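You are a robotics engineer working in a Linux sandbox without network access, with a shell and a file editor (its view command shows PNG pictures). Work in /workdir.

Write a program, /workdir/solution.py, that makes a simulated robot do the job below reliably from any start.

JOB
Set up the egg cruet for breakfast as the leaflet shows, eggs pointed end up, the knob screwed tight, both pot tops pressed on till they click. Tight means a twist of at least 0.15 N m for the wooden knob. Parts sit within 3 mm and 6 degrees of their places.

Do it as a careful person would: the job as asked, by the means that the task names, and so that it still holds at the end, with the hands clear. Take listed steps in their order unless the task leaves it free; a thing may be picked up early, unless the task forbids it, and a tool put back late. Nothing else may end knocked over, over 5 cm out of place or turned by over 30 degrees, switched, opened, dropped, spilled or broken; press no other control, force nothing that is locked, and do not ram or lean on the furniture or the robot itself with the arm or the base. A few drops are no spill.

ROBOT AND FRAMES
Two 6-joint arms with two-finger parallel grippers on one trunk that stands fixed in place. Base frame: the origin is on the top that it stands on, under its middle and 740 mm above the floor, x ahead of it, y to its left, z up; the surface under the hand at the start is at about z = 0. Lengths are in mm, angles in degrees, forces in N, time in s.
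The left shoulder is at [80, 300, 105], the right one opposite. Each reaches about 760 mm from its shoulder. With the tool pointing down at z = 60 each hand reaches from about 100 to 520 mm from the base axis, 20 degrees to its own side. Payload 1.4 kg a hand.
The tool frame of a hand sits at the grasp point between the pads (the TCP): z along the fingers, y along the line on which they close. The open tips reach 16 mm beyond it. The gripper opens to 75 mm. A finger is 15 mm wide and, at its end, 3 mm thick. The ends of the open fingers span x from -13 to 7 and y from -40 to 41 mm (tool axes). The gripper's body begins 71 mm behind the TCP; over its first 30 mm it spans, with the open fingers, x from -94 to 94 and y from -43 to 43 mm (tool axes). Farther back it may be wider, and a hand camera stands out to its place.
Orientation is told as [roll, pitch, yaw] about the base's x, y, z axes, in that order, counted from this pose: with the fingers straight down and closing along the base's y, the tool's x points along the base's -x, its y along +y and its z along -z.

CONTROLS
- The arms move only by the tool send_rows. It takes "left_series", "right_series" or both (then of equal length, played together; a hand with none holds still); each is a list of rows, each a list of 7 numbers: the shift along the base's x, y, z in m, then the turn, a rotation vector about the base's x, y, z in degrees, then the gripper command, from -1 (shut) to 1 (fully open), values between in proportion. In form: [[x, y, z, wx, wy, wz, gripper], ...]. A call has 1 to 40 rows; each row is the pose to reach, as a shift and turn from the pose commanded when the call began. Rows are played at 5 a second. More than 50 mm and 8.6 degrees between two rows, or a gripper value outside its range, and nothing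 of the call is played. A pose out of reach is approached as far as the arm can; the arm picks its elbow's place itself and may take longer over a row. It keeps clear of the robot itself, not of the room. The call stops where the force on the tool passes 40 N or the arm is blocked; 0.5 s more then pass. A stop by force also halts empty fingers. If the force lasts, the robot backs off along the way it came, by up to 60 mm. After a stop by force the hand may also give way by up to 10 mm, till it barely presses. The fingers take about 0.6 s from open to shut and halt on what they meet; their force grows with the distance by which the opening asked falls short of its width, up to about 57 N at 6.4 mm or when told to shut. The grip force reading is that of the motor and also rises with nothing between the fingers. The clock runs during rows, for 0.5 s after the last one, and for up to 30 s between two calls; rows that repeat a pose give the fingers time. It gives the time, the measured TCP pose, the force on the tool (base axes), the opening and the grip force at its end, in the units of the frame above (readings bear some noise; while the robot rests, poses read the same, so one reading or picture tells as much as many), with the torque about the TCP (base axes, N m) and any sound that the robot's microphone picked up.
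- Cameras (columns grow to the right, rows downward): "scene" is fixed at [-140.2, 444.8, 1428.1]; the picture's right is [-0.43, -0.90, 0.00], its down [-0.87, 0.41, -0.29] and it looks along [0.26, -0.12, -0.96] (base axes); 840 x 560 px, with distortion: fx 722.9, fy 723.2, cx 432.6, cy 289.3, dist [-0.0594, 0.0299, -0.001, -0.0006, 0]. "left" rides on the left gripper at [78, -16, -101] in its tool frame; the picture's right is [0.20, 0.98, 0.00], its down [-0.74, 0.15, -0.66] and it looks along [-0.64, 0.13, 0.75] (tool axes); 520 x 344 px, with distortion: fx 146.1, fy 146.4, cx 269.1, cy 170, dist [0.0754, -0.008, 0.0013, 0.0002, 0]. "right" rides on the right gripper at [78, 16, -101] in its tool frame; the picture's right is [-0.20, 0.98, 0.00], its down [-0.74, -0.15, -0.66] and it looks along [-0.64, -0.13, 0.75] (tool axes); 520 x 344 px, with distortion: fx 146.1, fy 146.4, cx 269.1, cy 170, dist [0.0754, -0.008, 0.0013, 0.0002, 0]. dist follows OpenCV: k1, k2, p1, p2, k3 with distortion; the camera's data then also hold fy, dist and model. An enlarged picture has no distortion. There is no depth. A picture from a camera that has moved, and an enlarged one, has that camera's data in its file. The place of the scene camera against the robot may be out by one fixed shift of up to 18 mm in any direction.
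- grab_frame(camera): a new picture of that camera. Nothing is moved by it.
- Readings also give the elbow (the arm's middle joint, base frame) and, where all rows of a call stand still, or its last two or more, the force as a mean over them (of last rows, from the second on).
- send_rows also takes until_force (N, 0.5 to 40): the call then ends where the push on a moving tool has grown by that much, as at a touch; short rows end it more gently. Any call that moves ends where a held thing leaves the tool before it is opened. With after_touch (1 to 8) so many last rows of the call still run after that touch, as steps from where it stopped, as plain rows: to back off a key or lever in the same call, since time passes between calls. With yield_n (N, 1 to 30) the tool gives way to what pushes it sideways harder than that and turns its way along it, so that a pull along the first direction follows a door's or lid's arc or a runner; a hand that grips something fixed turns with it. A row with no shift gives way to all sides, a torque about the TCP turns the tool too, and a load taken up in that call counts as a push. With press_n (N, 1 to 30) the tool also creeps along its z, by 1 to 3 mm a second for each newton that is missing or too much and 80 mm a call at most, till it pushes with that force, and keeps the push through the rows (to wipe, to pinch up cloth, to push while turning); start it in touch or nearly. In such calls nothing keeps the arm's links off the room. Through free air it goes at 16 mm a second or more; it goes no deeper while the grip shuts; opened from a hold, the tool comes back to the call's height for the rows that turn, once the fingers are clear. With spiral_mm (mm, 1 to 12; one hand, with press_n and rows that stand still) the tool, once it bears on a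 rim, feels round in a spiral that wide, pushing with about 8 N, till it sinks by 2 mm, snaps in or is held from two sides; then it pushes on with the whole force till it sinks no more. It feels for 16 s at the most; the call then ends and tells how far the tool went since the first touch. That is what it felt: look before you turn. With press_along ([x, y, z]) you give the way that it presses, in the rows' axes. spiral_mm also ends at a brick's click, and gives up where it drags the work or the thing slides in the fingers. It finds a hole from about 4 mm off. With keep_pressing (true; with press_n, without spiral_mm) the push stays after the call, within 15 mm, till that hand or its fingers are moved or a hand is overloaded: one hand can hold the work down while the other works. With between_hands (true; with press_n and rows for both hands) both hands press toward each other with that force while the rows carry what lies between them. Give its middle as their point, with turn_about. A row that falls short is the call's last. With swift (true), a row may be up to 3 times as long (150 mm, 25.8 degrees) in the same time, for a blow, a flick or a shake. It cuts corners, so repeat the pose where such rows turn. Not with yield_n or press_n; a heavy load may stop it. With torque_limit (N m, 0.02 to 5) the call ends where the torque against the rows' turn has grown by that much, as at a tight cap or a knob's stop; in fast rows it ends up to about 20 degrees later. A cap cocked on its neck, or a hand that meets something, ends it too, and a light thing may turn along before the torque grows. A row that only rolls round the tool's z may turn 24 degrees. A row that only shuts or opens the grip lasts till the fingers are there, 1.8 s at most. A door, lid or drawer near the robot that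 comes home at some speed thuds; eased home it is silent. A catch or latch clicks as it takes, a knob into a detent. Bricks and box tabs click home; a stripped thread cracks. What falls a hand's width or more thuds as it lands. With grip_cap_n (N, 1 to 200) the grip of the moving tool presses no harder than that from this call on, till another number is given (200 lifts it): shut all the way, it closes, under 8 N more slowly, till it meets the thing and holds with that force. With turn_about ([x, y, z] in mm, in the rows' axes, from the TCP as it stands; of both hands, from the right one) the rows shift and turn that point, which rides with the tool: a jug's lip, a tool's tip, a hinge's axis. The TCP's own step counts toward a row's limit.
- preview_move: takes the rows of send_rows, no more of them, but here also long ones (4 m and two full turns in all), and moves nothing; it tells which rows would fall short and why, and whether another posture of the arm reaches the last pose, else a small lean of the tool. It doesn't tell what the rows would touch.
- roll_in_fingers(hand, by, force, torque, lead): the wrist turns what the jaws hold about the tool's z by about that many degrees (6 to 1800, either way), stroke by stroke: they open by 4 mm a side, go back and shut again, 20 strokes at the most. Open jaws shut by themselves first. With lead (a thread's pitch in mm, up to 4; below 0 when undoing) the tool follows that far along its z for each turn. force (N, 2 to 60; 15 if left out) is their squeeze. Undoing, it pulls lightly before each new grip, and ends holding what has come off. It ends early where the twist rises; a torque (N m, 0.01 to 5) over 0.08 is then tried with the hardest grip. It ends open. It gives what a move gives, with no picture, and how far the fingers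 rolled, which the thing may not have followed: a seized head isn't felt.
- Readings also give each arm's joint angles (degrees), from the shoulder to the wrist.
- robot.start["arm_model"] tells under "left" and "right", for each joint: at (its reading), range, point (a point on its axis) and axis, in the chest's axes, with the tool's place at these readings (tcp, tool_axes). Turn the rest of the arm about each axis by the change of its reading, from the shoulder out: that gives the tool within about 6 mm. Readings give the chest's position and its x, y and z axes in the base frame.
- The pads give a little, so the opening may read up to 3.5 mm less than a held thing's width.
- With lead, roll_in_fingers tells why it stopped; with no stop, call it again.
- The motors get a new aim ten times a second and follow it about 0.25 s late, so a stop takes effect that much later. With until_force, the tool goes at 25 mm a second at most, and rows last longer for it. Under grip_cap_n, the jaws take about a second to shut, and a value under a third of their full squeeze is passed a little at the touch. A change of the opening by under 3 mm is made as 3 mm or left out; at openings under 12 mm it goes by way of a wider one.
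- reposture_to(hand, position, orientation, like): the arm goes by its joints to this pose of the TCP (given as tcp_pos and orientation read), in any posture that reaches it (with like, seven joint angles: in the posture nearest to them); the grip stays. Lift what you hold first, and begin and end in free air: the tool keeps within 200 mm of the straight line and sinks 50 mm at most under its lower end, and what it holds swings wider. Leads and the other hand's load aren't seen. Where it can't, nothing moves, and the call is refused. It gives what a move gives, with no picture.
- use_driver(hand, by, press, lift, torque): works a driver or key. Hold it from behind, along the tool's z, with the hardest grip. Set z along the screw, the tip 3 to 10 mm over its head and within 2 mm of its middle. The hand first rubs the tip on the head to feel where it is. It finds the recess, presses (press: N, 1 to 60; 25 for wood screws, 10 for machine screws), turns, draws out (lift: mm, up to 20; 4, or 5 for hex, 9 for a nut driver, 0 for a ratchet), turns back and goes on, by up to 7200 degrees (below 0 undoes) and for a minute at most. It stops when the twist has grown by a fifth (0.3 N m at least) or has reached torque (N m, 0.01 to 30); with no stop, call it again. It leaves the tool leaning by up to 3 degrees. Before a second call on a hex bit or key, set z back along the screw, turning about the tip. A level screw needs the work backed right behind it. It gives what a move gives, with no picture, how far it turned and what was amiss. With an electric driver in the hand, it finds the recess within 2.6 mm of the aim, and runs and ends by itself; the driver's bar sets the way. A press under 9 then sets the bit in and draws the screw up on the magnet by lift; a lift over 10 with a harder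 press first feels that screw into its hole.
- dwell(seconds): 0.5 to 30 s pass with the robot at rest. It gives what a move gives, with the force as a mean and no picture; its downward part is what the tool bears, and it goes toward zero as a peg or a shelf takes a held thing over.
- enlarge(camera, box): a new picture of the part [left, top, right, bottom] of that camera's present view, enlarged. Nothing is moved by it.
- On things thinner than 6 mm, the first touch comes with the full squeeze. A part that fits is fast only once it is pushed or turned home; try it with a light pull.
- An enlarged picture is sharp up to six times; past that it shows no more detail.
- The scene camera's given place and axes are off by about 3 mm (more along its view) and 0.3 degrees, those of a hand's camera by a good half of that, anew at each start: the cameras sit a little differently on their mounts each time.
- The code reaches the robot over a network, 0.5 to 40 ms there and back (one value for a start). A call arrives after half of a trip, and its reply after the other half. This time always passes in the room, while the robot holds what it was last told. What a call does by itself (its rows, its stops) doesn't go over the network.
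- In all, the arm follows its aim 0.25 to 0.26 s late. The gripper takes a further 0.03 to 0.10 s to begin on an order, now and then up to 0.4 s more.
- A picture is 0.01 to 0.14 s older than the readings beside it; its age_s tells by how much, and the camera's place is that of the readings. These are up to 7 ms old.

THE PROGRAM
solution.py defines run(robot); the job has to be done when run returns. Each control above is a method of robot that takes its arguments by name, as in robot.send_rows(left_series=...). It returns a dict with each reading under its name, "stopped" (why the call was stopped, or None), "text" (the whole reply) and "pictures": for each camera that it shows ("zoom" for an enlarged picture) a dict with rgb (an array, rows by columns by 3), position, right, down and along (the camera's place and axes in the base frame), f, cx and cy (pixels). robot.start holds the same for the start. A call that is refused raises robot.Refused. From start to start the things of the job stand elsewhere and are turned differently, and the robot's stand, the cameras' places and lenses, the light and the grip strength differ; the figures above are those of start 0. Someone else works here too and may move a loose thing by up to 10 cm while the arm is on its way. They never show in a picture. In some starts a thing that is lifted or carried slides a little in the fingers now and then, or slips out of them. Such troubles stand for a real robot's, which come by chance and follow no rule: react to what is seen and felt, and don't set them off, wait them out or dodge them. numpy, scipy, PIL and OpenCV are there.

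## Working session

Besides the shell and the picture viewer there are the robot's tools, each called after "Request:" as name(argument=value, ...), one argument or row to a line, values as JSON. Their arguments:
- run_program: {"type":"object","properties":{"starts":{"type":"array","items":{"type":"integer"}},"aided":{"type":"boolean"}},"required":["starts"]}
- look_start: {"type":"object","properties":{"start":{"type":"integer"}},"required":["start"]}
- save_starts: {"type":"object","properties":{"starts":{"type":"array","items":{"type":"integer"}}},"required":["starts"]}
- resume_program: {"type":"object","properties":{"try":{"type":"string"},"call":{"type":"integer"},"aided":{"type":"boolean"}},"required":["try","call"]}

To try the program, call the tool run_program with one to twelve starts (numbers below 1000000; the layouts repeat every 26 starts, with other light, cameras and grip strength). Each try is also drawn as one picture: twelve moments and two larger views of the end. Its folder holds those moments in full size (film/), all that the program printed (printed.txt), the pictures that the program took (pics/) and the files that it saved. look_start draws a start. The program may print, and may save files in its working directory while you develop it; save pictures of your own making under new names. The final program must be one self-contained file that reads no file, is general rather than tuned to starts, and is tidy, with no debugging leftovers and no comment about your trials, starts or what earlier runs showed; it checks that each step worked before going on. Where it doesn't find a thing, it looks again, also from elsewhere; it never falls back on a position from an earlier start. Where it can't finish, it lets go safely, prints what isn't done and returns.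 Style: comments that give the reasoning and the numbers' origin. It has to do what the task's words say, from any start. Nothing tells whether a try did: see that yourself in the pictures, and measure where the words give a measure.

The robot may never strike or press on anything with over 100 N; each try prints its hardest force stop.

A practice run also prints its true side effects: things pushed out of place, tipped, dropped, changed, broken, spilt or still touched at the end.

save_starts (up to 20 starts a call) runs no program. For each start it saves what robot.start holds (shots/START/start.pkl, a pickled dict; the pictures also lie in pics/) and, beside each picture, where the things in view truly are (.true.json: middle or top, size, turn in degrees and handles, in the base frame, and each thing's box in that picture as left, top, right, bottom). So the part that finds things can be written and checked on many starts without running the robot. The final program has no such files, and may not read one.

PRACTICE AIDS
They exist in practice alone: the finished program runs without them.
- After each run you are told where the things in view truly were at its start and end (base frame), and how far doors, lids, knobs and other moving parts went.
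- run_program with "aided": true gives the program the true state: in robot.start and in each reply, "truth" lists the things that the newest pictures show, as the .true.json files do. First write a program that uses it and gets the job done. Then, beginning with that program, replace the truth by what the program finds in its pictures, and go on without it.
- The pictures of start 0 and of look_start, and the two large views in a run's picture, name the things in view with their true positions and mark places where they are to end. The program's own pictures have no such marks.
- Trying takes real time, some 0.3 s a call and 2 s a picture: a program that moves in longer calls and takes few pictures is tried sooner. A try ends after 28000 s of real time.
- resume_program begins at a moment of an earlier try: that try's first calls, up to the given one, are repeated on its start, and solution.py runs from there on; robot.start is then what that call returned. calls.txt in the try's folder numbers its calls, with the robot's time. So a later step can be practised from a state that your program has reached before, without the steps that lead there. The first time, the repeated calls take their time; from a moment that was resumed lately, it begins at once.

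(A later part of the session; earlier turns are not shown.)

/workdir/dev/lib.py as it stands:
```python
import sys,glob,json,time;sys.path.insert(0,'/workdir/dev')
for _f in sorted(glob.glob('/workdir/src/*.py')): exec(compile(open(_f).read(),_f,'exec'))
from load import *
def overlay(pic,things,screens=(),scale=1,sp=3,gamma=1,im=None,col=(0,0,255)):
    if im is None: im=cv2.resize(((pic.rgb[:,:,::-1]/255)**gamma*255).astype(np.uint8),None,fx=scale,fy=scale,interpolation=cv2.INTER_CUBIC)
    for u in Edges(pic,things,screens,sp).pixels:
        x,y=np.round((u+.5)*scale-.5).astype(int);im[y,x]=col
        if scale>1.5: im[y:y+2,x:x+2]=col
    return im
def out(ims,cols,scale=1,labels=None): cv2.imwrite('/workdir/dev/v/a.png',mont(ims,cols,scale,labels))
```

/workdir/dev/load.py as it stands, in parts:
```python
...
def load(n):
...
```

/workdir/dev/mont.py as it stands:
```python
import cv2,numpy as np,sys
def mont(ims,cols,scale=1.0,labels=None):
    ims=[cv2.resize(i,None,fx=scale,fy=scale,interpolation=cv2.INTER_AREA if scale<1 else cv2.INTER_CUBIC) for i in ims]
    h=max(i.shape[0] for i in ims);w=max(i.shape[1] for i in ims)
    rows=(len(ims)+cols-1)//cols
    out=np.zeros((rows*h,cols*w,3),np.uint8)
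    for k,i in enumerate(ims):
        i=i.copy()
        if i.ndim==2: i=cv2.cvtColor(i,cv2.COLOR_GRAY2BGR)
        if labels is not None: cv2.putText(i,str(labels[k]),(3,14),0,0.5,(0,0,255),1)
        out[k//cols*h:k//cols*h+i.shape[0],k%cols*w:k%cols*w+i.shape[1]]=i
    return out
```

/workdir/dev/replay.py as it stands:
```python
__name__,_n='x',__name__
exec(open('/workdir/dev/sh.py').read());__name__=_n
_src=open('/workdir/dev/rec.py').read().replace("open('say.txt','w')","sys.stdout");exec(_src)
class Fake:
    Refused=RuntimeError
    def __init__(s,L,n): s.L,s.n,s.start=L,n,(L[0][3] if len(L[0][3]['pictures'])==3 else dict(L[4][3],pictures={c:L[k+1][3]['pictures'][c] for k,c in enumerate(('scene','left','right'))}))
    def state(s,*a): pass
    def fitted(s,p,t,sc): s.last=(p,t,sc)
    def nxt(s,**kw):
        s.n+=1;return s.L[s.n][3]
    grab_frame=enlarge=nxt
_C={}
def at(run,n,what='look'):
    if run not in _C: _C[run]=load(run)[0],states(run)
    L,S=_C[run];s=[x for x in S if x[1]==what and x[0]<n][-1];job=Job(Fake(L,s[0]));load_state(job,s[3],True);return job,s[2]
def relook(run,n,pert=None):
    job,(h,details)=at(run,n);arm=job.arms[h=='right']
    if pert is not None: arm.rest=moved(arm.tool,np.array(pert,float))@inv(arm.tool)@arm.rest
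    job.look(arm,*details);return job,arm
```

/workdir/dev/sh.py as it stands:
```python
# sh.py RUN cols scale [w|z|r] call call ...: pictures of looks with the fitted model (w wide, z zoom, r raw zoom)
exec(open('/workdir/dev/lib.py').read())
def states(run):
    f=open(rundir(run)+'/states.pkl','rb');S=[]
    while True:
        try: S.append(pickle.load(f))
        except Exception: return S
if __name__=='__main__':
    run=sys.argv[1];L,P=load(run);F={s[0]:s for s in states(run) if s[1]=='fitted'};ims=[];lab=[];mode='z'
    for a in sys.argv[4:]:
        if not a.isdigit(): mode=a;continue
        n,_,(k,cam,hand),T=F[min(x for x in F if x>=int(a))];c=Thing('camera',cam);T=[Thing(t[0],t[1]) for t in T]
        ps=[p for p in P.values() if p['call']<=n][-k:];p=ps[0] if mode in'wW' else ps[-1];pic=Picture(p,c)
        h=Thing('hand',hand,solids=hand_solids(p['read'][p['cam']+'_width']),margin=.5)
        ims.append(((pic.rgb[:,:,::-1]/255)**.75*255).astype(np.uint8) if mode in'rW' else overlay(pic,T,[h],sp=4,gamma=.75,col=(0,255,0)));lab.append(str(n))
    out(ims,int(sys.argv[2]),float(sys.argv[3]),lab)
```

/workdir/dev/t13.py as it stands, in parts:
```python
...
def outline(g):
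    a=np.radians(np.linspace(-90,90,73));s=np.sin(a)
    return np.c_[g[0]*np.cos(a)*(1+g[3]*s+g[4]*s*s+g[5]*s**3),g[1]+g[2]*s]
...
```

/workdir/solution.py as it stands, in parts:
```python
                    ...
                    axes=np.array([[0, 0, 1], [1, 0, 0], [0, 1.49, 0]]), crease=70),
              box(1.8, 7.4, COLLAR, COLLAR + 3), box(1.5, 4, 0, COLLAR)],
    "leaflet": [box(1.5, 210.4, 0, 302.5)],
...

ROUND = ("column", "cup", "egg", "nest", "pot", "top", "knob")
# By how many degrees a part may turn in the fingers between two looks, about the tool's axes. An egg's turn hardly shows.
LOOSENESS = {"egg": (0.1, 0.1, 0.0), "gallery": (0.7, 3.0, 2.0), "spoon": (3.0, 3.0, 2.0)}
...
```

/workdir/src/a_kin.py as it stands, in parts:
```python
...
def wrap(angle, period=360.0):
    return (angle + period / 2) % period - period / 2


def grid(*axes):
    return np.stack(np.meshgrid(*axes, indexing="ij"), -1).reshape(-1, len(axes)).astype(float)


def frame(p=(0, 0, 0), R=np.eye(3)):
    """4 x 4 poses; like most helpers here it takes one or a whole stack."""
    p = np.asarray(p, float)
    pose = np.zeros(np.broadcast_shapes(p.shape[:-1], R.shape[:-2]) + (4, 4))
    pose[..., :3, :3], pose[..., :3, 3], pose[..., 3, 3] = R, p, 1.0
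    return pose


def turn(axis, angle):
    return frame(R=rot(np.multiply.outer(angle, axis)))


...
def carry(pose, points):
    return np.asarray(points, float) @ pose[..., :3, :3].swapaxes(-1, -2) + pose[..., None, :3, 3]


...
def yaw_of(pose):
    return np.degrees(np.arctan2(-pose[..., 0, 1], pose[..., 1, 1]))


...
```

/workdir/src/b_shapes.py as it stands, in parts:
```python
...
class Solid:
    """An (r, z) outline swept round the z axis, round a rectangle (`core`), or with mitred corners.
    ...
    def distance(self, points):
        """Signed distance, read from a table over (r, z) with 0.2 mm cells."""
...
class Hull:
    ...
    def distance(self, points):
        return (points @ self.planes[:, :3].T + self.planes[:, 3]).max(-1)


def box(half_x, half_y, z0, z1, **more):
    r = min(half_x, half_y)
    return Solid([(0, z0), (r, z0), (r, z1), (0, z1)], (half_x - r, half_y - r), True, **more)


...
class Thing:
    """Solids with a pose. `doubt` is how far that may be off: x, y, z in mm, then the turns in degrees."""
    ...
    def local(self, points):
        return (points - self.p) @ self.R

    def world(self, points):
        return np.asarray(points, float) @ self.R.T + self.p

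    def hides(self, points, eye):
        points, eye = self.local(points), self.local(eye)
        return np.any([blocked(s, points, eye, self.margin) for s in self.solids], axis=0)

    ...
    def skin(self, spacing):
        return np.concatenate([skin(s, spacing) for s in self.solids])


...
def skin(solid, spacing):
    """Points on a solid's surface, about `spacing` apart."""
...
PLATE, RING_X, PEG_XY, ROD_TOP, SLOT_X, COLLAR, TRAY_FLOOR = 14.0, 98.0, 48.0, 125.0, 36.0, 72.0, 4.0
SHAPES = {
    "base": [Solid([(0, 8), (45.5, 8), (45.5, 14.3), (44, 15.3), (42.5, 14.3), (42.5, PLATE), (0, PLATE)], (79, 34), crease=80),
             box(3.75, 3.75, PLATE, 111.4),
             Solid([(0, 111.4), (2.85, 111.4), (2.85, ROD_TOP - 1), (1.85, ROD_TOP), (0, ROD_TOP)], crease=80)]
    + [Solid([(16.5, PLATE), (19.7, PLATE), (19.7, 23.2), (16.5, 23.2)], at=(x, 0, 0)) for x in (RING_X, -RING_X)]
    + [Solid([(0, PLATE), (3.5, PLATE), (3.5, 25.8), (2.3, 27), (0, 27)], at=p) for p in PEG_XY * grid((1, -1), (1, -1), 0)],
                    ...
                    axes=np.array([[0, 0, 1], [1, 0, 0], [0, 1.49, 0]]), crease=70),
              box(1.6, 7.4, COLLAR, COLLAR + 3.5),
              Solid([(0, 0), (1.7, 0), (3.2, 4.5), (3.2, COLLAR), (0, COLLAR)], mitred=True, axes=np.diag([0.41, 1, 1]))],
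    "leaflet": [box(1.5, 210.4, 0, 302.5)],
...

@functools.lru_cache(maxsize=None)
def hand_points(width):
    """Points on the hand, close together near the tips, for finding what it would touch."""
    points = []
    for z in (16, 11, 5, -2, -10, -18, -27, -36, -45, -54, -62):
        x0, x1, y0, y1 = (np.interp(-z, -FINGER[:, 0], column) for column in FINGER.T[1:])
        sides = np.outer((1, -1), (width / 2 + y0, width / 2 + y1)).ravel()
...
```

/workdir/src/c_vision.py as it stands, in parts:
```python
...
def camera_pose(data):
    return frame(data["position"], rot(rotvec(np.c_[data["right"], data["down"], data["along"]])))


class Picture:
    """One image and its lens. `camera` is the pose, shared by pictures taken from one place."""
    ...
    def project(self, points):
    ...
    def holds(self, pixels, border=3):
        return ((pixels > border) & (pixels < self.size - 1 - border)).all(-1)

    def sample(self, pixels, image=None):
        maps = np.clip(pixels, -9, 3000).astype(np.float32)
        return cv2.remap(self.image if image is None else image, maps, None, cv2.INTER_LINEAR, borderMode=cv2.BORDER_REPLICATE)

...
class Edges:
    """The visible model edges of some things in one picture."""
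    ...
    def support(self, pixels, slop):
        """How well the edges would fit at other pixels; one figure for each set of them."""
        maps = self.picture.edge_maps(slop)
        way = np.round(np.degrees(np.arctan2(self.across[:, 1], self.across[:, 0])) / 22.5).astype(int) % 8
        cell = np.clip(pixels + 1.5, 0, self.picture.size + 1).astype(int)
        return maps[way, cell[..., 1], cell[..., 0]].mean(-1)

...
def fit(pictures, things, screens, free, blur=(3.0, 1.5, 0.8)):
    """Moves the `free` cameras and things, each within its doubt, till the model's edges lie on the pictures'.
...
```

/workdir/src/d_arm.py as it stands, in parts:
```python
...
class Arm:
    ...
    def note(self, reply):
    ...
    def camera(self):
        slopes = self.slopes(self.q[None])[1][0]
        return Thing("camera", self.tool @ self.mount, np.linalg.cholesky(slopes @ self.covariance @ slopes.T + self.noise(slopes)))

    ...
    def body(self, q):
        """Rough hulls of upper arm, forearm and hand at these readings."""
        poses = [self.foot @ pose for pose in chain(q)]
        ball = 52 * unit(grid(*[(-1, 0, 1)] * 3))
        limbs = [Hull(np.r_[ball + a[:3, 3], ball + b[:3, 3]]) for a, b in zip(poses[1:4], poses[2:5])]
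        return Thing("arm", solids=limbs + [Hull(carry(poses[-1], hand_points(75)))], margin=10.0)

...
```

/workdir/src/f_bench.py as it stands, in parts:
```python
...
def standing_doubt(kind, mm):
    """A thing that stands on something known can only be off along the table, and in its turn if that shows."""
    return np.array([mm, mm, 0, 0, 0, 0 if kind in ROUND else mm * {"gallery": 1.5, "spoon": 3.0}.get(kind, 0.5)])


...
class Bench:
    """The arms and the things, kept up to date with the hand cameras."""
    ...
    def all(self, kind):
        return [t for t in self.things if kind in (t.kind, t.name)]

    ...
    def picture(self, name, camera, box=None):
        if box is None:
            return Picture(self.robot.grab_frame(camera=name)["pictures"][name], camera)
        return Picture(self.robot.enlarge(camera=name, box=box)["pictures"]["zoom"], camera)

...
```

View /workdir/dev/v/a.png

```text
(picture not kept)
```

```bash
cd /workdir; python - <<'E'
import json,glob
for r in ('008_start16','008_start42','008_start68'):
    d=json.load(open(f'runs/{r}/pics/000_scene.json'));print(r,d.get('position'),d.get('f'))
E
python - <<'E'
import re
s=open('/workdir/src/b_shapes.py').read()
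s=s.replace("""              box(1.8, 7.4, COLLAR, COLLAR + 3), box(1.5, 4, 0, COLLAR)],""","""              box(1.6, 7.4, COLLAR, COLLAR + 3.5),
              Solid([(0, 0), (1.7, 0), (3.2, 4.5), (3.2, COLLAR), (0, COLLAR)], mitred=True, axes=np.diag([0.41, 1, 1]))],""")
open('/workdir/src/b_shapes.py','w').write(s)
E
cat > src/e_scene.py <<'E'
# ---------------------------------------------------------------- searching pictures

ROUND = ("column", "cup", "egg", "nest", "pot", "top", "knob")
# The tilts at which a part comes to rest when it is not standing, worked out from its outline.
LYING = {"column": (93,), "cup": (80, 180), "egg": (92,), "pot": (90,), "top": (90, 180), "knob": (90, 76),
         "spoon": (90, -90), "gallery": (161,)}
CELL = 24.0


def box_around(picture, points, least):
    """The part of a picture that holds the points: of the picture's shape, and at least `least` pixels wide."""
    pixels = np.clip(picture.project(points), 0, picture.size)
    size = picture.size * min(1.0, max(least / picture.size[0], *(np.ptp(pixels, axis=0) / picture.size)))
    corner = np.clip((pixels.min(0) + pixels.max(0) - size) / 2, 0, picture.size - size)
    return np.r_[corner, corner + size].astype(int).tolist()


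def tiles_over(picture, cells):
    """Boxes to enlarge, with the table cells that each shows whole, at about 1.2 pixels a mm."""
    scale = picture.f[0] / np.median(picture.camera.local(cells)[:, 2])
    size = picture.size * np.clip(scale / 1.2, 1 / 6, 0.6)
    corners = grid(*[np.linspace(0, 1, 21)] * 2) * (picture.size - size)
    pixels = np.clip(picture.project(cells[:, None] + grid((-36, 36), (-36, 36), (0, 50))), 0, picture.size)
    shows = ((pixels.min(1) >= corners[:, None] - 1) & (pixels.max(1) <= corners[:, None] + size + 1)).all(-1)
    while shows.sum(1).max() > 2:
        best = np.argmax(shows @ (1 / np.sqrt(shows.sum(0) + 1)))
        yield np.r_[corners[best], corners[best] + size].astype(int).tolist(), cells[shows[best]]
        shows[:, shows[best]] = False


@functools.lru_cache(maxsize=None)
def extent(kind):
    return np.array([np.min([s.low for s in SHAPES[kind]], axis=0), np.max([s.high for s in SHAPES[kind]], axis=0)])


def size_of(kind):
    return np.ptp(extent(kind), axis=0)


@functools.lru_cache(maxsize=None)
def resting(kind, tilt):
    """The pose of a thing that rests at this tilt with its middle over the origin."""
    pose = turn(Y, float(tilt))
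    if tilt and kind in LYING:
        pose[:3, 3] = -carry(pose, extent(kind)).mean(0)
        pose[2, 3] -= carry(pose, np.concatenate([s.start for s in SHAPES[kind]]))[:, 2].min()
    return pose


def search(picture, kind, tilt, cells):
    """Slides a thing's outline over the table cells in every turn. Returns the best scores and their poses."""
    size = size_of(kind).max()
    step = 2.0 if size < 110 else 6.0
    period = 360 if tilt % 180 else 0 if kind in ROUND else 90 if kind == "gallery" else 180
    yaws = np.linspace(0, period, int(np.radians(period) * size / 3 / step) + 1, endpoint=False)
    if kind == "leaflet":
        yaws = yaws[np.abs(wrap(yaws)) < 20]
    offsets = grid(*[np.arange(step - CELL, CELL, 2 * step) / 2] * 2, 0)
    span = np.median(norm(cells - picture.camera.p, axis=1)) / 7
    patches = np.unique(np.round(cells[:, :2] / span), axis=0, return_inverse=True)[1].ravel()
    hits = []
    for patch in range(patches.max() + 1):
        spots = (cells[patches == patch, None] + offsets).reshape(-1, 3)
        middle = spots.mean(0)
        scale = picture.f[0] / picture.camera.local(middle)[2]
        drift = picture.project(spots) - picture.project(middle)
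        scores = np.zeros((len(yaws), len(spots)))
        for k, yaw in enumerate(yaws):
            probe = Thing(kind, frame(middle) @ turn(Z, yaw) @ resting(kind, tilt))
            edges = Edges(picture, [probe], [], max(size * scale / 14, 2.0))
            if len(edges.owner) > 15:
                # Perspective makes the outline grow and shear as it slides.
                points = np.vstack([edges.world(), middle])
                flow = picture.project(points + np.eye(3)[:, None]) - picture.project(points)
                pixels = edges.pixels + drift[:, None] + np.tensordot(spots - middle, flow[:, :-1] - flow[:, -1:], 1)
                scores[k] = edges.support(pixels, 2 if step * scale < 3.5 else 3) * min(1.0, len(edges.owner) / 30)
        for _ in range(3):
            k, i = np.unravel_index(np.argmax(scores), scores.shape)
            hits.append((scores[k, i], frame(spots[i]) @ turn(Z, yaws[k]) @ resting(kind, tilt)))
            scores[:, norm(spots - spots[i], axis=1) < size / 2] = 0.0
    return hits
E
python - <<'E'
s=open('/workdir/src/f_bench.py').read()
s=s.replace('ROUND = ("column", "cup", "egg", "nest", "pot", "top", "knob")\n','')
open('/workdir/src/f_bench.py','w').write(s)
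s=open('/workdir/src/g_plan.py').read()
s=s.replace('''@functools.lru_cache(maxsize=None)
def size_of(kind):
    return np.max([s.high for s in SHAPES[kind]], axis=0) - np.min([s.low for s in SHAPES[kind]], axis=0)


''','')
open('/workdir/src/g_plan.py','w').write(s)
E
cat > dev/t18.py <<'E'
exec(open('/workdir/dev/lib.py').read())
for s in sys.argv[1:]:
    L,P=load(f'11_{s}');eye=Thing('camera',camera_pose(P['scene']));stand=Thing('stand',margin=5)
    p=[p for p in P.values() if p['tag']=='tiles0'][0];pic=Picture(p,eye)
    cells=grid(np.arange(0,560,CELL),np.arange(-700,701,CELL),0);cells=cells[pic.holds(pic.project(cells))]
    print('start',s)
    for kind,tilt in (('tray',0),('base',0),('leaflet',30),('block',0)):
        t0=time.time();H=sorted(search(pic,kind,tilt,cells+Z*4*(kind=='block')),key=lambda h:-h[0]);K=[];t1=time.time()-t0
        for sc,pose in H:
            if all(norm(pose[:3,3]-k[1][:3,3])>40 for k in K): K.append((sc,pose))
            if len(K)>3: break
        o=''
        for sc,pose in K:
            t=Thing(kind,pose,(5,5,12,0,0,3));f=fit([pic],[t],[stand],[t],(2,1.2,.8));o+=' | %.2f %.2f %s %.0f'%(sc,f,t.p.round(),yaw_of(t.pose))
        print(' ',kind,'%.1fs'%t1,o)
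E
python dev/t18.py 0 6 8 17 & python dev/t18.py 4 5 7 14 > /tmp/o2; wait; cat /tmp/o2
```

```text
008_start16 [-54.9, 94.3, 1030.6] 617.4
008_start42 [-387.9, 736.5, 992.8] 722.9
008_start68 [-107.6, 776.6, 1120.7] 722.9
start 0
  tray 3.2s  | 0.54 0.85 [344. -67.   6.] 0 | 0.51 0.83 [355. 499.  -3.] 1 | 0.39 0.57 [399. 220.  -2.] 90 | 0.36 0.41 [ 472. -508.   -0.] -1
  base 9.3s  | 0.46 0.57 [342. 222.  15.] 90 | 0.23 0.24 [264. -59.  10.] 86 | 0.23 0.25 [414. -60.   8.] 91 | 0.22 0.25 [ 552. -499.   -7.] 91
  leaflet 0.8s  | 0.49 0.77 [532. 220.   2.] 0 | 0.28 0.39 [268. 166. -19.] 0 | 0.28 0.29 [250. 361.  -4.] 5 | 0.26 0.31 [  86. -465.    8.] -0
  block 1.5s  | 0.39 0.67 [451. -70.   9.] -0 | 0.29 0.38 [290. 361.   4.] 90 | 0.28 0.42 [376. 362.   5.] 92 | 0.25 0.44 [ 453. -111.    4.] -0
start 6
  tray 3.3s  | 0.38 0.56 [ 314. -223.   -4.] 0 | 0.34 0.49 [296. 349.   1.] -0 | 0.31 0.20 [  50. -413.   -1.] 0 | 0.30 0.43 [ 48. 510.   1.] -0
  base 8.2s  | 0.35 0.44 [249.  81.   3.] 5 | 0.23 0.27 [ 279. -289.    3.] 3 | 0.23 0.20 [326. 287.  -5.] 176 | 0.21 0.20 [519.  60.  -1.] 121
  leaflet 1.6s  | 0.31 0.51 [496.  86.   1.] -2 | 0.24 0.27 [ 206. -522.    0.] 2 | 0.24 0.30 [522. 524.  -3.] 1 | 0.24 0.34 [462. 470.  -0.] -2
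  block 1.8s  | 0.36 0.59 [ 428. -227.    3.] -0 | 0.33 0.21 [ 254. -185.   13.] 135 | 0.32 0.37 [560.  88.  -5.] 137 | 0.31 0.43 [ 217. -119.    7.] 134
start 8
  tray 3.7s  | 0.43 0.49 [321. -97.  11.] -0 | 0.41 0.69 [329. 494.  -6.] -0 | 0.38 0.43 [384. 189.  -1.] 90 | 0.30 0.40 [ 158. -128.    3.] 35
  base 5.4s  | 0.47 0.55 [338. 205.  -4.] 92 | 0.21 0.19 [ 223. -174.   -2.] 35 | 0.20 0.22 [385. 465.  -0.] 90 | 0.20 0.26 [251. 466.  -1.] 92
  leaflet 0.8s  | 0.45 0.76 [516. 194.  -6.] -2 | 0.38 0.37 [504.  78.  -1.] -3 | 0.29 0.20 [317. -95.  -3.] -3 | 0.27 0.51 [519. 303.  -5.] -2
  block 1.3s  | 0.42 0.53 [ 296. -204.   -1.] 122 | 0.41 0.63 [ 249. -234.   -3.] 123 | 0.40 0.67 [433. -86.   1.] -0 | 0.31 0.32 [ 137. -168.    1.] 128
start 17
  tray 2.7s  | 0.44 0.68 [338. 395.  -4.] 3 | 0.42 0.56 [ 339. -184.   -7.] 1 | 0.39 0.37 [373.  92.  -4.] 91 | 0.29 0.12 [138. 556.   2.] 3
  base 5.6s  | 0.49 0.52 [322. 114.  -2.] 89 | 0.24 0.22 [364. 341.  -4.] 4 | 0.19 0.14 [ 299. -138.   -0.] 178 | 0.19 0.18 [563.  61.   3.] 100
  leaflet 0.7s  | 0.52 0.85 [518. 109.  -3.] 0 | 0.45 0.42 [ 525. -105.   -5.] 2 | 0.29 0.40 [520. 420.  -4.] -0 | 0.28 0.29 [ 330. -105.    3.] 3
  block 1.3s  | 0.39 0.64 [ 442. -185.    3.] 1 | 0.36 0.00 [ 69. 701.   4.] 90 | 0.33 0.00 [153. 557.   4.] 164 | 0.30 0.47 [ 322. -306.    6.] 91
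start 4
  tray 3.5s  | 0.49 0.87 [ 331. -479.   -4.] -0 | 0.47 0.89 [335. 100.  -9.] -0 | 0.28 0.49 [491. 538.  -2.] -0 | 0.28 0.51 [ 51. 107.  15.] 90
  base 10.5s  | 0.46 0.61 [ 255. -151.   -1.] 172 | 0.24 0.28 [ 246. -465.   10.] 90 | 0.20 0.26 [215. 486.   6.] 0 | 0.20 0.20 [291. 100.  -6.] 63
  leaflet 1.1s  | 0.36 0.79 [ 511. -163.   -5.] 1 | 0.31 0.45 [ 429. -547.   -8.] 0 | 0.29 0.55 [ 514. -276.   -5.] 1 | 0.27 0.38 [ 385. -252.    5.] 1
  block 2.4s  | 0.34 0.69 [ 435. -478.    4.] -0 | 0.27 0.48 [410. 472.   1.] 133 | 0.25 0.48 [ 436. -412.    2.] 1 | 0.24 0.17 [ 87. 356.  10.] 146
start 5
  tray 5.2s  | 0.48 0.79 [333. 356.   1.] -0 | 0.45 0.80 [ 336. -224.    4.] -0 | 0.29 0.25 [ 502. -661.    2.] 0 | 0.28 0.30 [ 348. -682.    3.] 93
  base 10.8s  | 0.43 0.51 [355.  72.  10.] 80 | 0.26 0.27 [ 257. -214.    4.] 87 | 0.23 0.28 [256. 356.   5.] 88 | 0.22 0.29 [ 334. -599.    2.] -1
  leaflet 1.0s  | 0.41 0.77 [516.  65.   1.] 0 | 0.30 0.40 [ 489. -340.    0.] 1 | 0.26 0.49 [323. 494.   6.] -1 | 0.25 0.40 [165. 458.  -8.] 6
  block 1.8s  | 0.37 0.58 [387. 689.   6.] 89 | 0.37 0.55 [502. 684.  -4.] 89 | 0.34 0.62 [ 442. -225.    7.] 0 | 0.33 0.52 [277. 695.   1.] 85
start 7
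  tray 3.1s  | 0.49 0.84 [324. 413.   9.] 0 | 0.48 0.77 [ 328. -166.   -1.] 0 | 0.39 0.40 [ 332. -421.   -3.] 0 | 0.29 0.37 [433. 109.  -9.] 165
  base 6.8s  | 0.51 0.56 [360. 125.   9.] 75 | 0.26 0.23 [ 251. -163.   -3.] 87 | 0.23 0.24 [ 395. -163.    9.] 91 | 0.23 0.19 [385.  67.   2.] 160
  leaflet 0.8s  | 0.46 0.61 [503. 127.  -1.] -1 | 0.42 0.65 [481. 544.   2.] -0 | 0.34 0.40 [496. 336.   4.] 2 | 0.33 0.46 [ 428. -290.  -11.] -1
  block 1.4s  | 0.36 0.72 [ 433. -166.    7.] 0 | 0.27 0.20 [526. -90.   3.] 84 | 0.27 0.56 [ 433. -488.    4.] 90 | 0.27 0.55 [347. -26.   7.] 90
start 14
  tray 3.3s  | 0.53 0.86 [351. 506.  -6.] -2 | 0.52 0.82 [331. -68.   2.] -0 | 0.35 0.54 [370. 222.  41.] 90 | 0.32 0.36 [ 473. -529.    0.] 90
  base 7.5s  | 0.47 0.59 [323. 226.  14.] 93 | 0.26 0.27 [249. -61.   9.] 85 | 0.24 0.25 [   9. -652.   -1.] 92 | 0.24 0.30 [ 467. -450.    1.] -0
  leaflet 1.0s  | 0.49 0.77 [520. 232.   1.] 0 | 0.32 0.37 [247. 317.  10.] 3 | 0.32 0.49 [521. 295.  -1.] 0 | 0.29 0.42 [411. 123. -13.] 0
  block 1.8s  | 0.38 0.44 [344. 365.   5.] 89 | 0.35 0.73 [439. -73.   1.] -0 | 0.32 0.44 [270. 366.  -1.] 87 | 0.30 0.27 [101. 305.   1.] -0
```

```bash
cd /workdir; grep -h "low \['" runs/01[6-9]*/say.txt runs/020*/say.txt | sed 's/.*low//' | tr -d "[]'," | tr ' ' '\n' | grep . | sed 's/\([a-z]*\)0.\(.\).*/\1 \2/' | sort | uniq -c | tr '\n' ';'; echo; grep -c "look" runs/01[6-9]*/say.txt runs/020*/say.txt
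cat > dev/t19.py <<'E'
exec(open('/workdir/dev/replay.py').read())
def views_of(s):
    L,P=load(f'11_{s}');b=Bench(Fake(L,0));eye=Thing('camera',camera_pose(P['scene']));V=[];W=[]
    cells=grid(np.arange(0,560,CELL),np.arange(-700,701,CELL),0)
    for p in P.values():
        if not p['tag'].startswith('tiles'): continue
        pic=Picture(p,eye)
        for a in b.arms: a.note(p['read'])
        scr=[b.stand]+[a.body(a.q) for a in b.arms]
        if 'dist' in p and np.any(p['dist']): W.append((pic,cells[pic.holds(pic.project(cells))],scr));whole=pic;continue
        px=pic.project(cells[:,None]+grid((-30,30),(-30,30),(0,35)))
        ok=(pic.holds(px)|~whole.holds(whole.project(cells[:,None]+grid((-30,30),(-30,30),(0,35))))).all(1)&pic.holds(pic.project(cells))&~np.any([t.hides(cells+15*Z,eye.p) for t in scr],axis=0)
        V.append((pic,cells[ok],scr));cells=cells[~ok]
    return b,eye,W,V
def floor(b,pts):
    z=np.zeros(len(pts))
    for t in b.things:
        if t.kind in('tray','base'): z[(np.abs(t.local(pts))[:,:2]<extent(t.kind)[1,:2]).all(1)]=4 if t.kind=='tray' else 14
    return np.c_[pts[:,:2],z]
def colour(pic,t,scr):
    pts=t.world(t.skin(max(4.,size_of(t.kind).max()//20)));px=pic.project(pts);ok=pic.holds(px)
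    for s in scr: ok&=~s.hides(pts,pic.camera.p)
    if not ok.any(): return np.zeros(3)
    r,g,bl=np.log(pic.sample(px[None,ok],pic.rgb)[0].T+8.)
    return np.median([g-np.log(np.median(pic.rgb[::4,::4,1])+8.),r-g,g-bl],axis=1)
if __name__=='__main__':
  R=[]
  for s in sys.argv[1:]:
    b,eye,W,V=views_of(s)
    for kind,n in {"base": 1, "tray": 2, "leaflet": 1, "block": 1, "egg": 4, "cup": 4, "gallery": 1, "pot": 2, "column": 1, "top": 2, "knob": 1}.items():
        t0=time.time();big=size_of(kind).max()>110
        H=[(sc,pose,v) for v in (W[:1] if big else V) if len(v[1]) for tilt in {'leaflet':[30],'knob':[0,90]}.get(kind,[0]) for sc,pose in search(v[0],kind,tilt,floor(b,v[1]))]
        H.sort(key=lambda h:-h[0]);C=[]
        for sc,pose,(pic,_,scr) in H:
            t=Thing(kind,pose,(5,5,5*big,0,0,0 if kind in ROUND and pose[2,2]>.9 else 3 if big else 10));t.mid=t.world(extent(kind).mean(0))
            if any(norm(t.mid-c.mid)<size_of(kind)[:2].max()/3 and abs(c.pose[2,2]-pose[2,2])<.1 for c in C): continue
            pts=t.world(t.skin(6.))+Z*4
            if any((k.distance(pts)<-1).mean()>.04 for k in b.things+[b.stand]): continue
            t.coarse=sc;C.append(t);fit([pic],[t],scr+b.things,[t],(2,1.2,.8));t.col=colour(pic,t,scr+b.things);t.vis=t.count/max(1,len(Edges(pic,[t],[]).owner))
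            if len(C)>=n+6: break
        C.sort(key=lambda t:-(t.score*min(1,t.vis*2)+t.coarse))
        for i,t in enumerate(C): R.append((s,kind,i<n,t.coarse,t.score,t.count,t.vis,t.col,t.pose,time.time()-t0))
        b.things+=C[:n]
        if kind=='tray':
            eye.doubt=np.array([0,0,10,.2,.2,0])
            for t in b.things: t.pose[2,3]=0;t.doubt=standing_doubt(t.kind,8)
            fit([W[0][0]],b.things,W[0][2],[eye]+b.things);print(s,'eye dz',eye.p[2]-load(f'11_{s}')[1]['scene']['position'][2])
  pickle.dump(R,open(f'/tmp/R{sys.argv[1]}.pkl','wb'))
E
export OMP_NUM_THREADS=1; time (python dev/t19.py 0 6 8 17 1 10 & python dev/t19.py 4 5 7 14 16 20; wait)
cat > dev/t20.py <<'E'
exec(open('/workdir/dev/lib.py').read())
R=pickle.load(open('/tmp/R0.pkl','rb'))+pickle.load(open('/tmp/R4.pkl','rb'))
for kind in dict.fromkeys(r[1] for r in R):
    T=[r for r in R if r[1]==kind and r[2]];F=[r for r in R if r[1]==kind and not r[2]]
    def f(r): return '%s:%.2f/%.2f/v%.1f'%(r[0],r[3],r[4],r[6])+str(r[7].round(1))+'(%d,%d)'%tuple(r[8][:2,3])
    key=lambda r:r[3]+r[4]*min(1,2*r[6])
    print(kind,'%.1fs'%np.mean([r[9] for r in T]),'col',np.percentile([r[7] for r in T],[5,95],axis=0).T.round(2).tolist());print('  worst true',*[f(r) for r in sorted(T,key=key)[:3]]);print('  best false',*[f(r) for r in sorted(F,key=key)[::-1][:3]])
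E
python dev/t20.py
```

```text
      2 column 3;     18 egg 1;     17 egg 2;      4 egg 3;      1 gallery 3;      1 silver 3;
runs/016_start16/say.txt:0
runs/017_start16/say.txt:93
runs/018_start16/say.txt:34
runs/019_start16/say.txt:35
runs/020_start16/say.txt:17
0 eye dz -0.6340994808081177
6 eye dz -0.6054869027948371
8 eye dz -17.66217281089041
17 eye dz -3.5250081023926896
1 eye dz 2.2172588503797215
10 eye dz 0.6122036606541315
4 eye dz 7.695822287187184
5 eye dz -1.1252399985705779
7 eye dz -0.7926004201990509
14 eye dz 2.577850773191358
16 eye dz 4.548303926528888
20 eye dz 11.842206298281326
base 6.5s col [[-0.21, 0.19], [-0.0, 0.05], [-0.02, 0.08]]
  worst true 6:0.35/0.47/v0.8[-0.3  0.1  0.1](248,81) 1:0.43/0.48/v1.0[-0.1  0.   0. ](384,230) 5:0.43/0.50/v0.9[0.1 0.  0.1](357,69)
  best false 10:0.27/0.31/v1.0[-0.6  0.2  0.1](267,400) 1:0.31/0.23/v1.0[-0.4  0.2  0.2](273,-60) 14:0.24/0.30/v1.0[0.3 0.  0. ](467,-450)
tray 2.9s col [[-0.71, -0.38], [0.17, 0.26], [0.07, 0.21]]
  worst true 6:0.34/0.50/v0.7[-0.7  0.2  0.2](296,349) 17:0.42/0.54/v0.8[-0.5  0.3  0.2](333,-189) 6:0.37/0.61/v0.7[-0.6  0.3  0.2](312,-224)
  best false 20:0.33/0.62/v0.8[ 0.  0. -0.](196,570) 20:0.31/0.57/v1.0[ 0.  -0.1 -0.1](357,-161) 10:0.40/0.47/v0.9[-0.2 -0.1 -0.1](387,117)
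leaflet 1.0s col [[0.05, 0.25], [-0.01, 0.05], [-0.05, 0.05]]
  worst true 16:0.39/0.62/v1.0[0.3 0.  0. ](526,-89) 6:0.31/0.78/v0.5[-0.   0.1  0. ](489,80) 8:0.42/0.66/v1.0[0.2 0.  0. ](505,191)
  best false 7:0.44/0.51/v0.9[-0.1 -0.1 -0. ](475,423) 10:0.36/0.52/v0.9[ 0.2 -0.1 -0.1](403,-287) 1:0.36/0.49/v0.8[-0.2 -0.1 -0.1](502,623)
block 1.5s col [[-0.66, -0.51], [0.24, 0.31], [0.29, 0.45]]
  worst true 5:0.37/0.57/v0.8[-0.6  0.2  0.4](440,-222) 16:0.33/0.64/v1.0[-0.5  0.3  0.4](440,-286) 4:0.31/0.67/v0.7[-0.5  0.3  0.4](437,-480)
  best false 5:0.37/0.56/v1.0[-0.9 -0.   0. ](392,690) 20:0.33/0.54/v1.0[-0.1 -0.  -0.1](534,494) 5:0.33/0.54/v1.0[-0.4  0.   0. ](535,685)
egg 1.2s col [[-0.36, -0.11], [0.15, 0.39], [0.15, 0.4]]
  worst true 6:0.41/0.74/v0.2[0.  0.1 0.1](511,-12) 8:0.34/0.78/v0.2[-0.1  0.   0.1](525,94) 6:0.50/0.63/v1.0[-0.3  0.4  0.4](387,430)
  best false 20:0.50/0.71/v1.0[-0.6 -1.1 -0.1](242,27) 7:0.54/0.65/v1.0[-0.6 -1.  -0. ](328,326) 10:0.51/0.65/v1.0[-0.7 -1.1 -0.1](251,321)
cup 0.8s col [[-0.64, -0.17], [-0.72, 0.05], [-0.1, 0.07]]
  worst true 6:0.22/0.22/v1.0[-0.6  0.3  0.2](263,302) 6:0.19/0.27/v0.9[0.  0.1 0. ](125,38) 8:0.19/0.30/v0.6[-0.2  0.1  0.1](486,19)
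  best false 10:0.36/0.46/v1.0[-0.2 -0.  -0. ](318,20) 4:0.36/0.42/v1.0[0.1 0.  0.1](153,-127) 20:0.36/0.42/v1.0[ 0.3  0.  -0. ](168,-153)
gallery 15.1s col [[-0.41, 0.46], [0.0, 0.08], [-0.01, 0.1]]
  worst true 6:0.40/0.59/v0.6[-0.7  0.1  0.1](317,-161) 14:0.39/0.61/v1.0[0.4 0.  0. ](332,1) 10:0.40/0.61/v1.0[ 0.2  0.  -0. ](343,-109)
  best false 0:0.19/0.24/v0.7[-0.  -0.1 -0.1](516,416) 14:0.16/0.26/v0.7[-0.1 -0.1 -0.1](509,427) 16:0.17/0.24/v0.7[-0.1  0.   0. ](526,-176)
pot 0.5s col [[-1.25, 0.09], [0.01, 0.19], [-0.05, 0.21]]
  worst true 8:0.26/0.26/v1.0[-0.3  0.3  0.4](419,480) 8:0.24/0.35/v0.6[-0.4  0.2  0.2](175,-114) 17:0.29/0.54/v0.5[-0.5  0.   0. ](345,-270)
  best false 14:0.35/0.44/v1.0[-0.  0.  0.](312,327) 20:0.35/0.39/v1.0[ 0.3  0.  -0. ](167,-149) 0:0.37/0.36/v1.0[-0.4  0.1  0.3](138,-70)
column 0.5s col [[-0.69, -0.33], [0.07, 0.21], [0.07, 0.18]]
  worst true 8:0.38/0.46/v1.0[-0.4  0.1  0.1](419,403) 17:0.42/0.54/v1.0[-0.5  0.1  0.1](430,317) 6:0.41/0.56/v1.0[-0.3  0.1  0.1](386,261)
  best false 7:0.24/0.33/v0.5[-0.   0.1  0.1](518,-28) 7:0.22/0.33/v0.5[-0.1  0.1  0.1](518,11) 14:0.20/0.36/v0.5[-0.2  0.   0. ](543,136)
top 0.4s col [[-0.53, 0.04], [-0.52, 0.24], [-0.02, 0.72]]
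  worst true 17:0.33/0.65/v0.2[-0.1  0.2  0.2](449,522) 6:0.40/0.68/v0.3[0.5 0.  0. ](151,66) 17:0.35/0.81/v0.3[-0.   0.2  0.2](351,518)
  best false 14:0.45/0.65/v0.9[0. 0. 0.](334,128) 10:0.43/0.66/v1.0[-0.2 -0.  -0. ](332,16) 4:0.43/0.60/v0.8[0. 0. 0.](159,-138)
knob 9.9s col [[-1.25, -0.02], [0.03, 0.25], [-0.0, 0.14]]
  worst true 8:0.33/0.36/v1.0[-0.9  0.2  0.1](219,-39) 6:0.32/0.90/v0.3[-0.5  0.2  0.1](359,-229) 10:0.33/0.55/v1.0[-1.   0.2  0. ](230,-203)
  best false 20:0.40/0.58/v0.9[ 0.4  0.  -0. ](170,-159) 5:0.40/0.55/v1.0[-1.4  0.2  0.1](230,-152) 4:0.44/0.47/v0.9[0.2 0.  0.1](155,-129)
real	4m34.269s
user	8m3.059s
sys	0m3.493s
```

```bash
cd /workdir; grep -H "egg0.[12]" runs/01[7-9]*/say.txt runs/020*/say.txt | awk '{print $1}' | sed 's/runs.//;s/_start16.say.txt//' | tr '\n' ' '; python - <<'E'
import json,glob,collections
c=collections.Counter()
for f in glob.glob('/workdir/shots/*/pics/*.true.json'):
    for t in json.load(open(f))['things']: c[t['name'],t.get('tilt')]+=1
print(c)
E
```

```text
017:231 017:234 017:237 017:272 017:275 017:285 017:288 017:291 017:295 017:299 017:302 017:305 017:313 017:317 017:334 017:337 017:340 017:343 017:346 017:349 018:11 018:17 018:20 018:28 018:31 018:34 018:42 Counter({('boiled egg', 0): 312, ('teal egg cup', 0): 300, ('egg spoon', 0): 246, ('cruet base', 0): 78, ('column', 0): 78, ('salt pot', 0): 78, ('pepper pot', 0): 78, ('spoon gallery', 0): 78})
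```

```bash
cd /workdir; rm -f dev/v/a.png; python dev/sh.py 17 3 1.2 w 231 285 340; grep -E "^(231|285|340) look" runs/017_start16/say.txt
```

```text
231 look left 0.67 cam [ 0.23  0.87  0.22  0.01 -0.03  0.16] low ['egg0.25', 'egg0.24']
285 look right 0.68 cam [ 0.13 -0.13  0.23  0.19  0.04 -0.08] low ['egg0.18']
340 look right 0.65 cam [-0.2   0.15  0.12  0.    0.02 -0.01] low ['egg0.17']
```

View /workdir/dev/v/a.png

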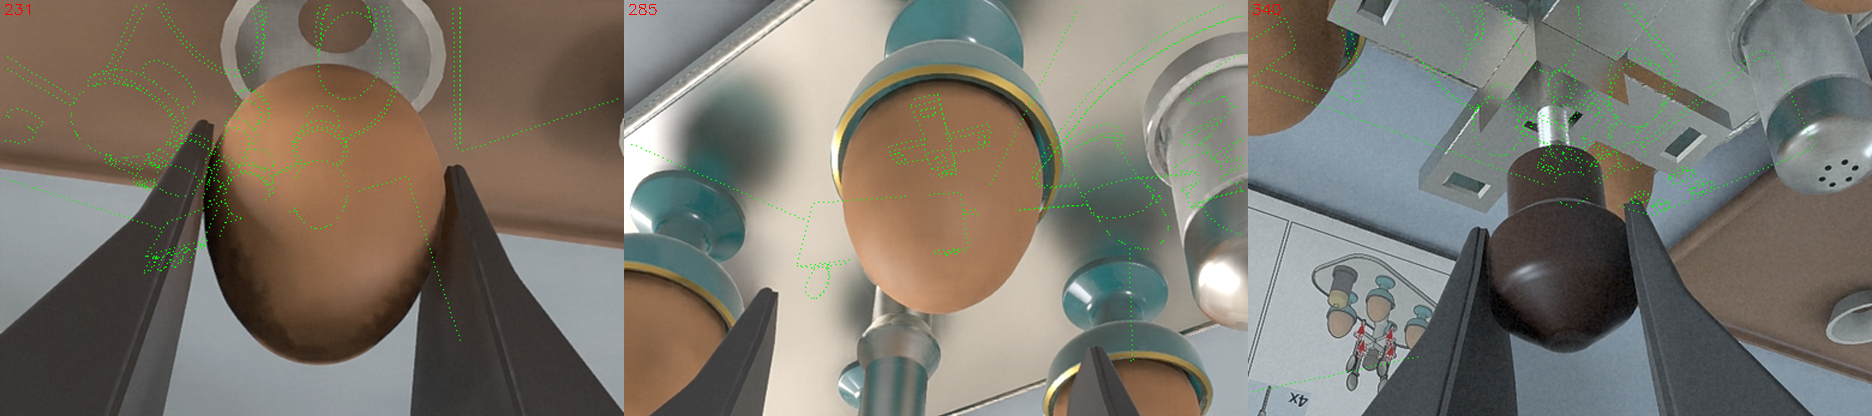

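```bash
cd /workdir; ls runs/017_start16/pics | grep png | wc -l; ls runs/017_start16/pics | grep png | tr '\n' ' ' | cut -c1-700; python - <<'E'
import sys;sys.path.insert(0,'dev')
from load import *
L,P=load(17);print();print(sum(len(l[3]['pictures']) for l in L),len(P))
for k in list(P)[:9]: print(k,P[k]['call'],P[k]['cam'],L[P[k]['call']][1],P[k]['file'][-14:])
for k in P:
    if isinstance(k,int) and (L[P[k]['call']][1]=='enlarge')!=('zoom' in P[k]['file']): print('first mismatch',k,P[k]['call']);break
E
du -sh runs; df -h . | tail -1
```

```text
190
352_zoom.png 353_scene.png 354_left.png 355_right.png 359_right.png 360_zoom.png 362_right.png 363_zoom.png 366_right.png 367_zoom.png 370_right.png 371_zoom.png 373_right.png 374_zoom.png 376_right.png 377_zoom.png 380_right.png 381_zoom.png 383_right.png 384_zoom.png 386_right.png 387_zoom.png 389_right.png 390_zoom.png 403_right.png 404_zoom.png 408_right.png 409_zoom.png 412_right.png 413_zoom.png 416_right.png 417_zoom.png 420_right.png 421_zoom.png 423_right.png 424_zoom.png 426_right.png 427_zoom.png 429_right.png 430_zoom.png 432_right.png 433_zoom.png 435_right.png 436_zoom.png 449_right.png 450_zoom.png 455_right.png 456_zoom.png 460_left.png 461_zoom.png 463_left.png 464_zoom.png 

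190 190
zoom 0 zoom start s/000_zoom.png
352 1 scene grab_frame s/352_zoom.png
353 2 left grab_frame /353_scene.png
354 3 right grab_frame s/354_left.png
355 7 right grab_frame /355_right.png
359 8 right enlarge /359_right.png
360 10 right grab_frame s/360_zoom.png
362 11 right enlarge /362_right.png
363 14 right grab_frame s/363_zoom.png
first mismatch 352 1
725M	runs
/dev/vda        252G  2.2G   79G   3% /
```

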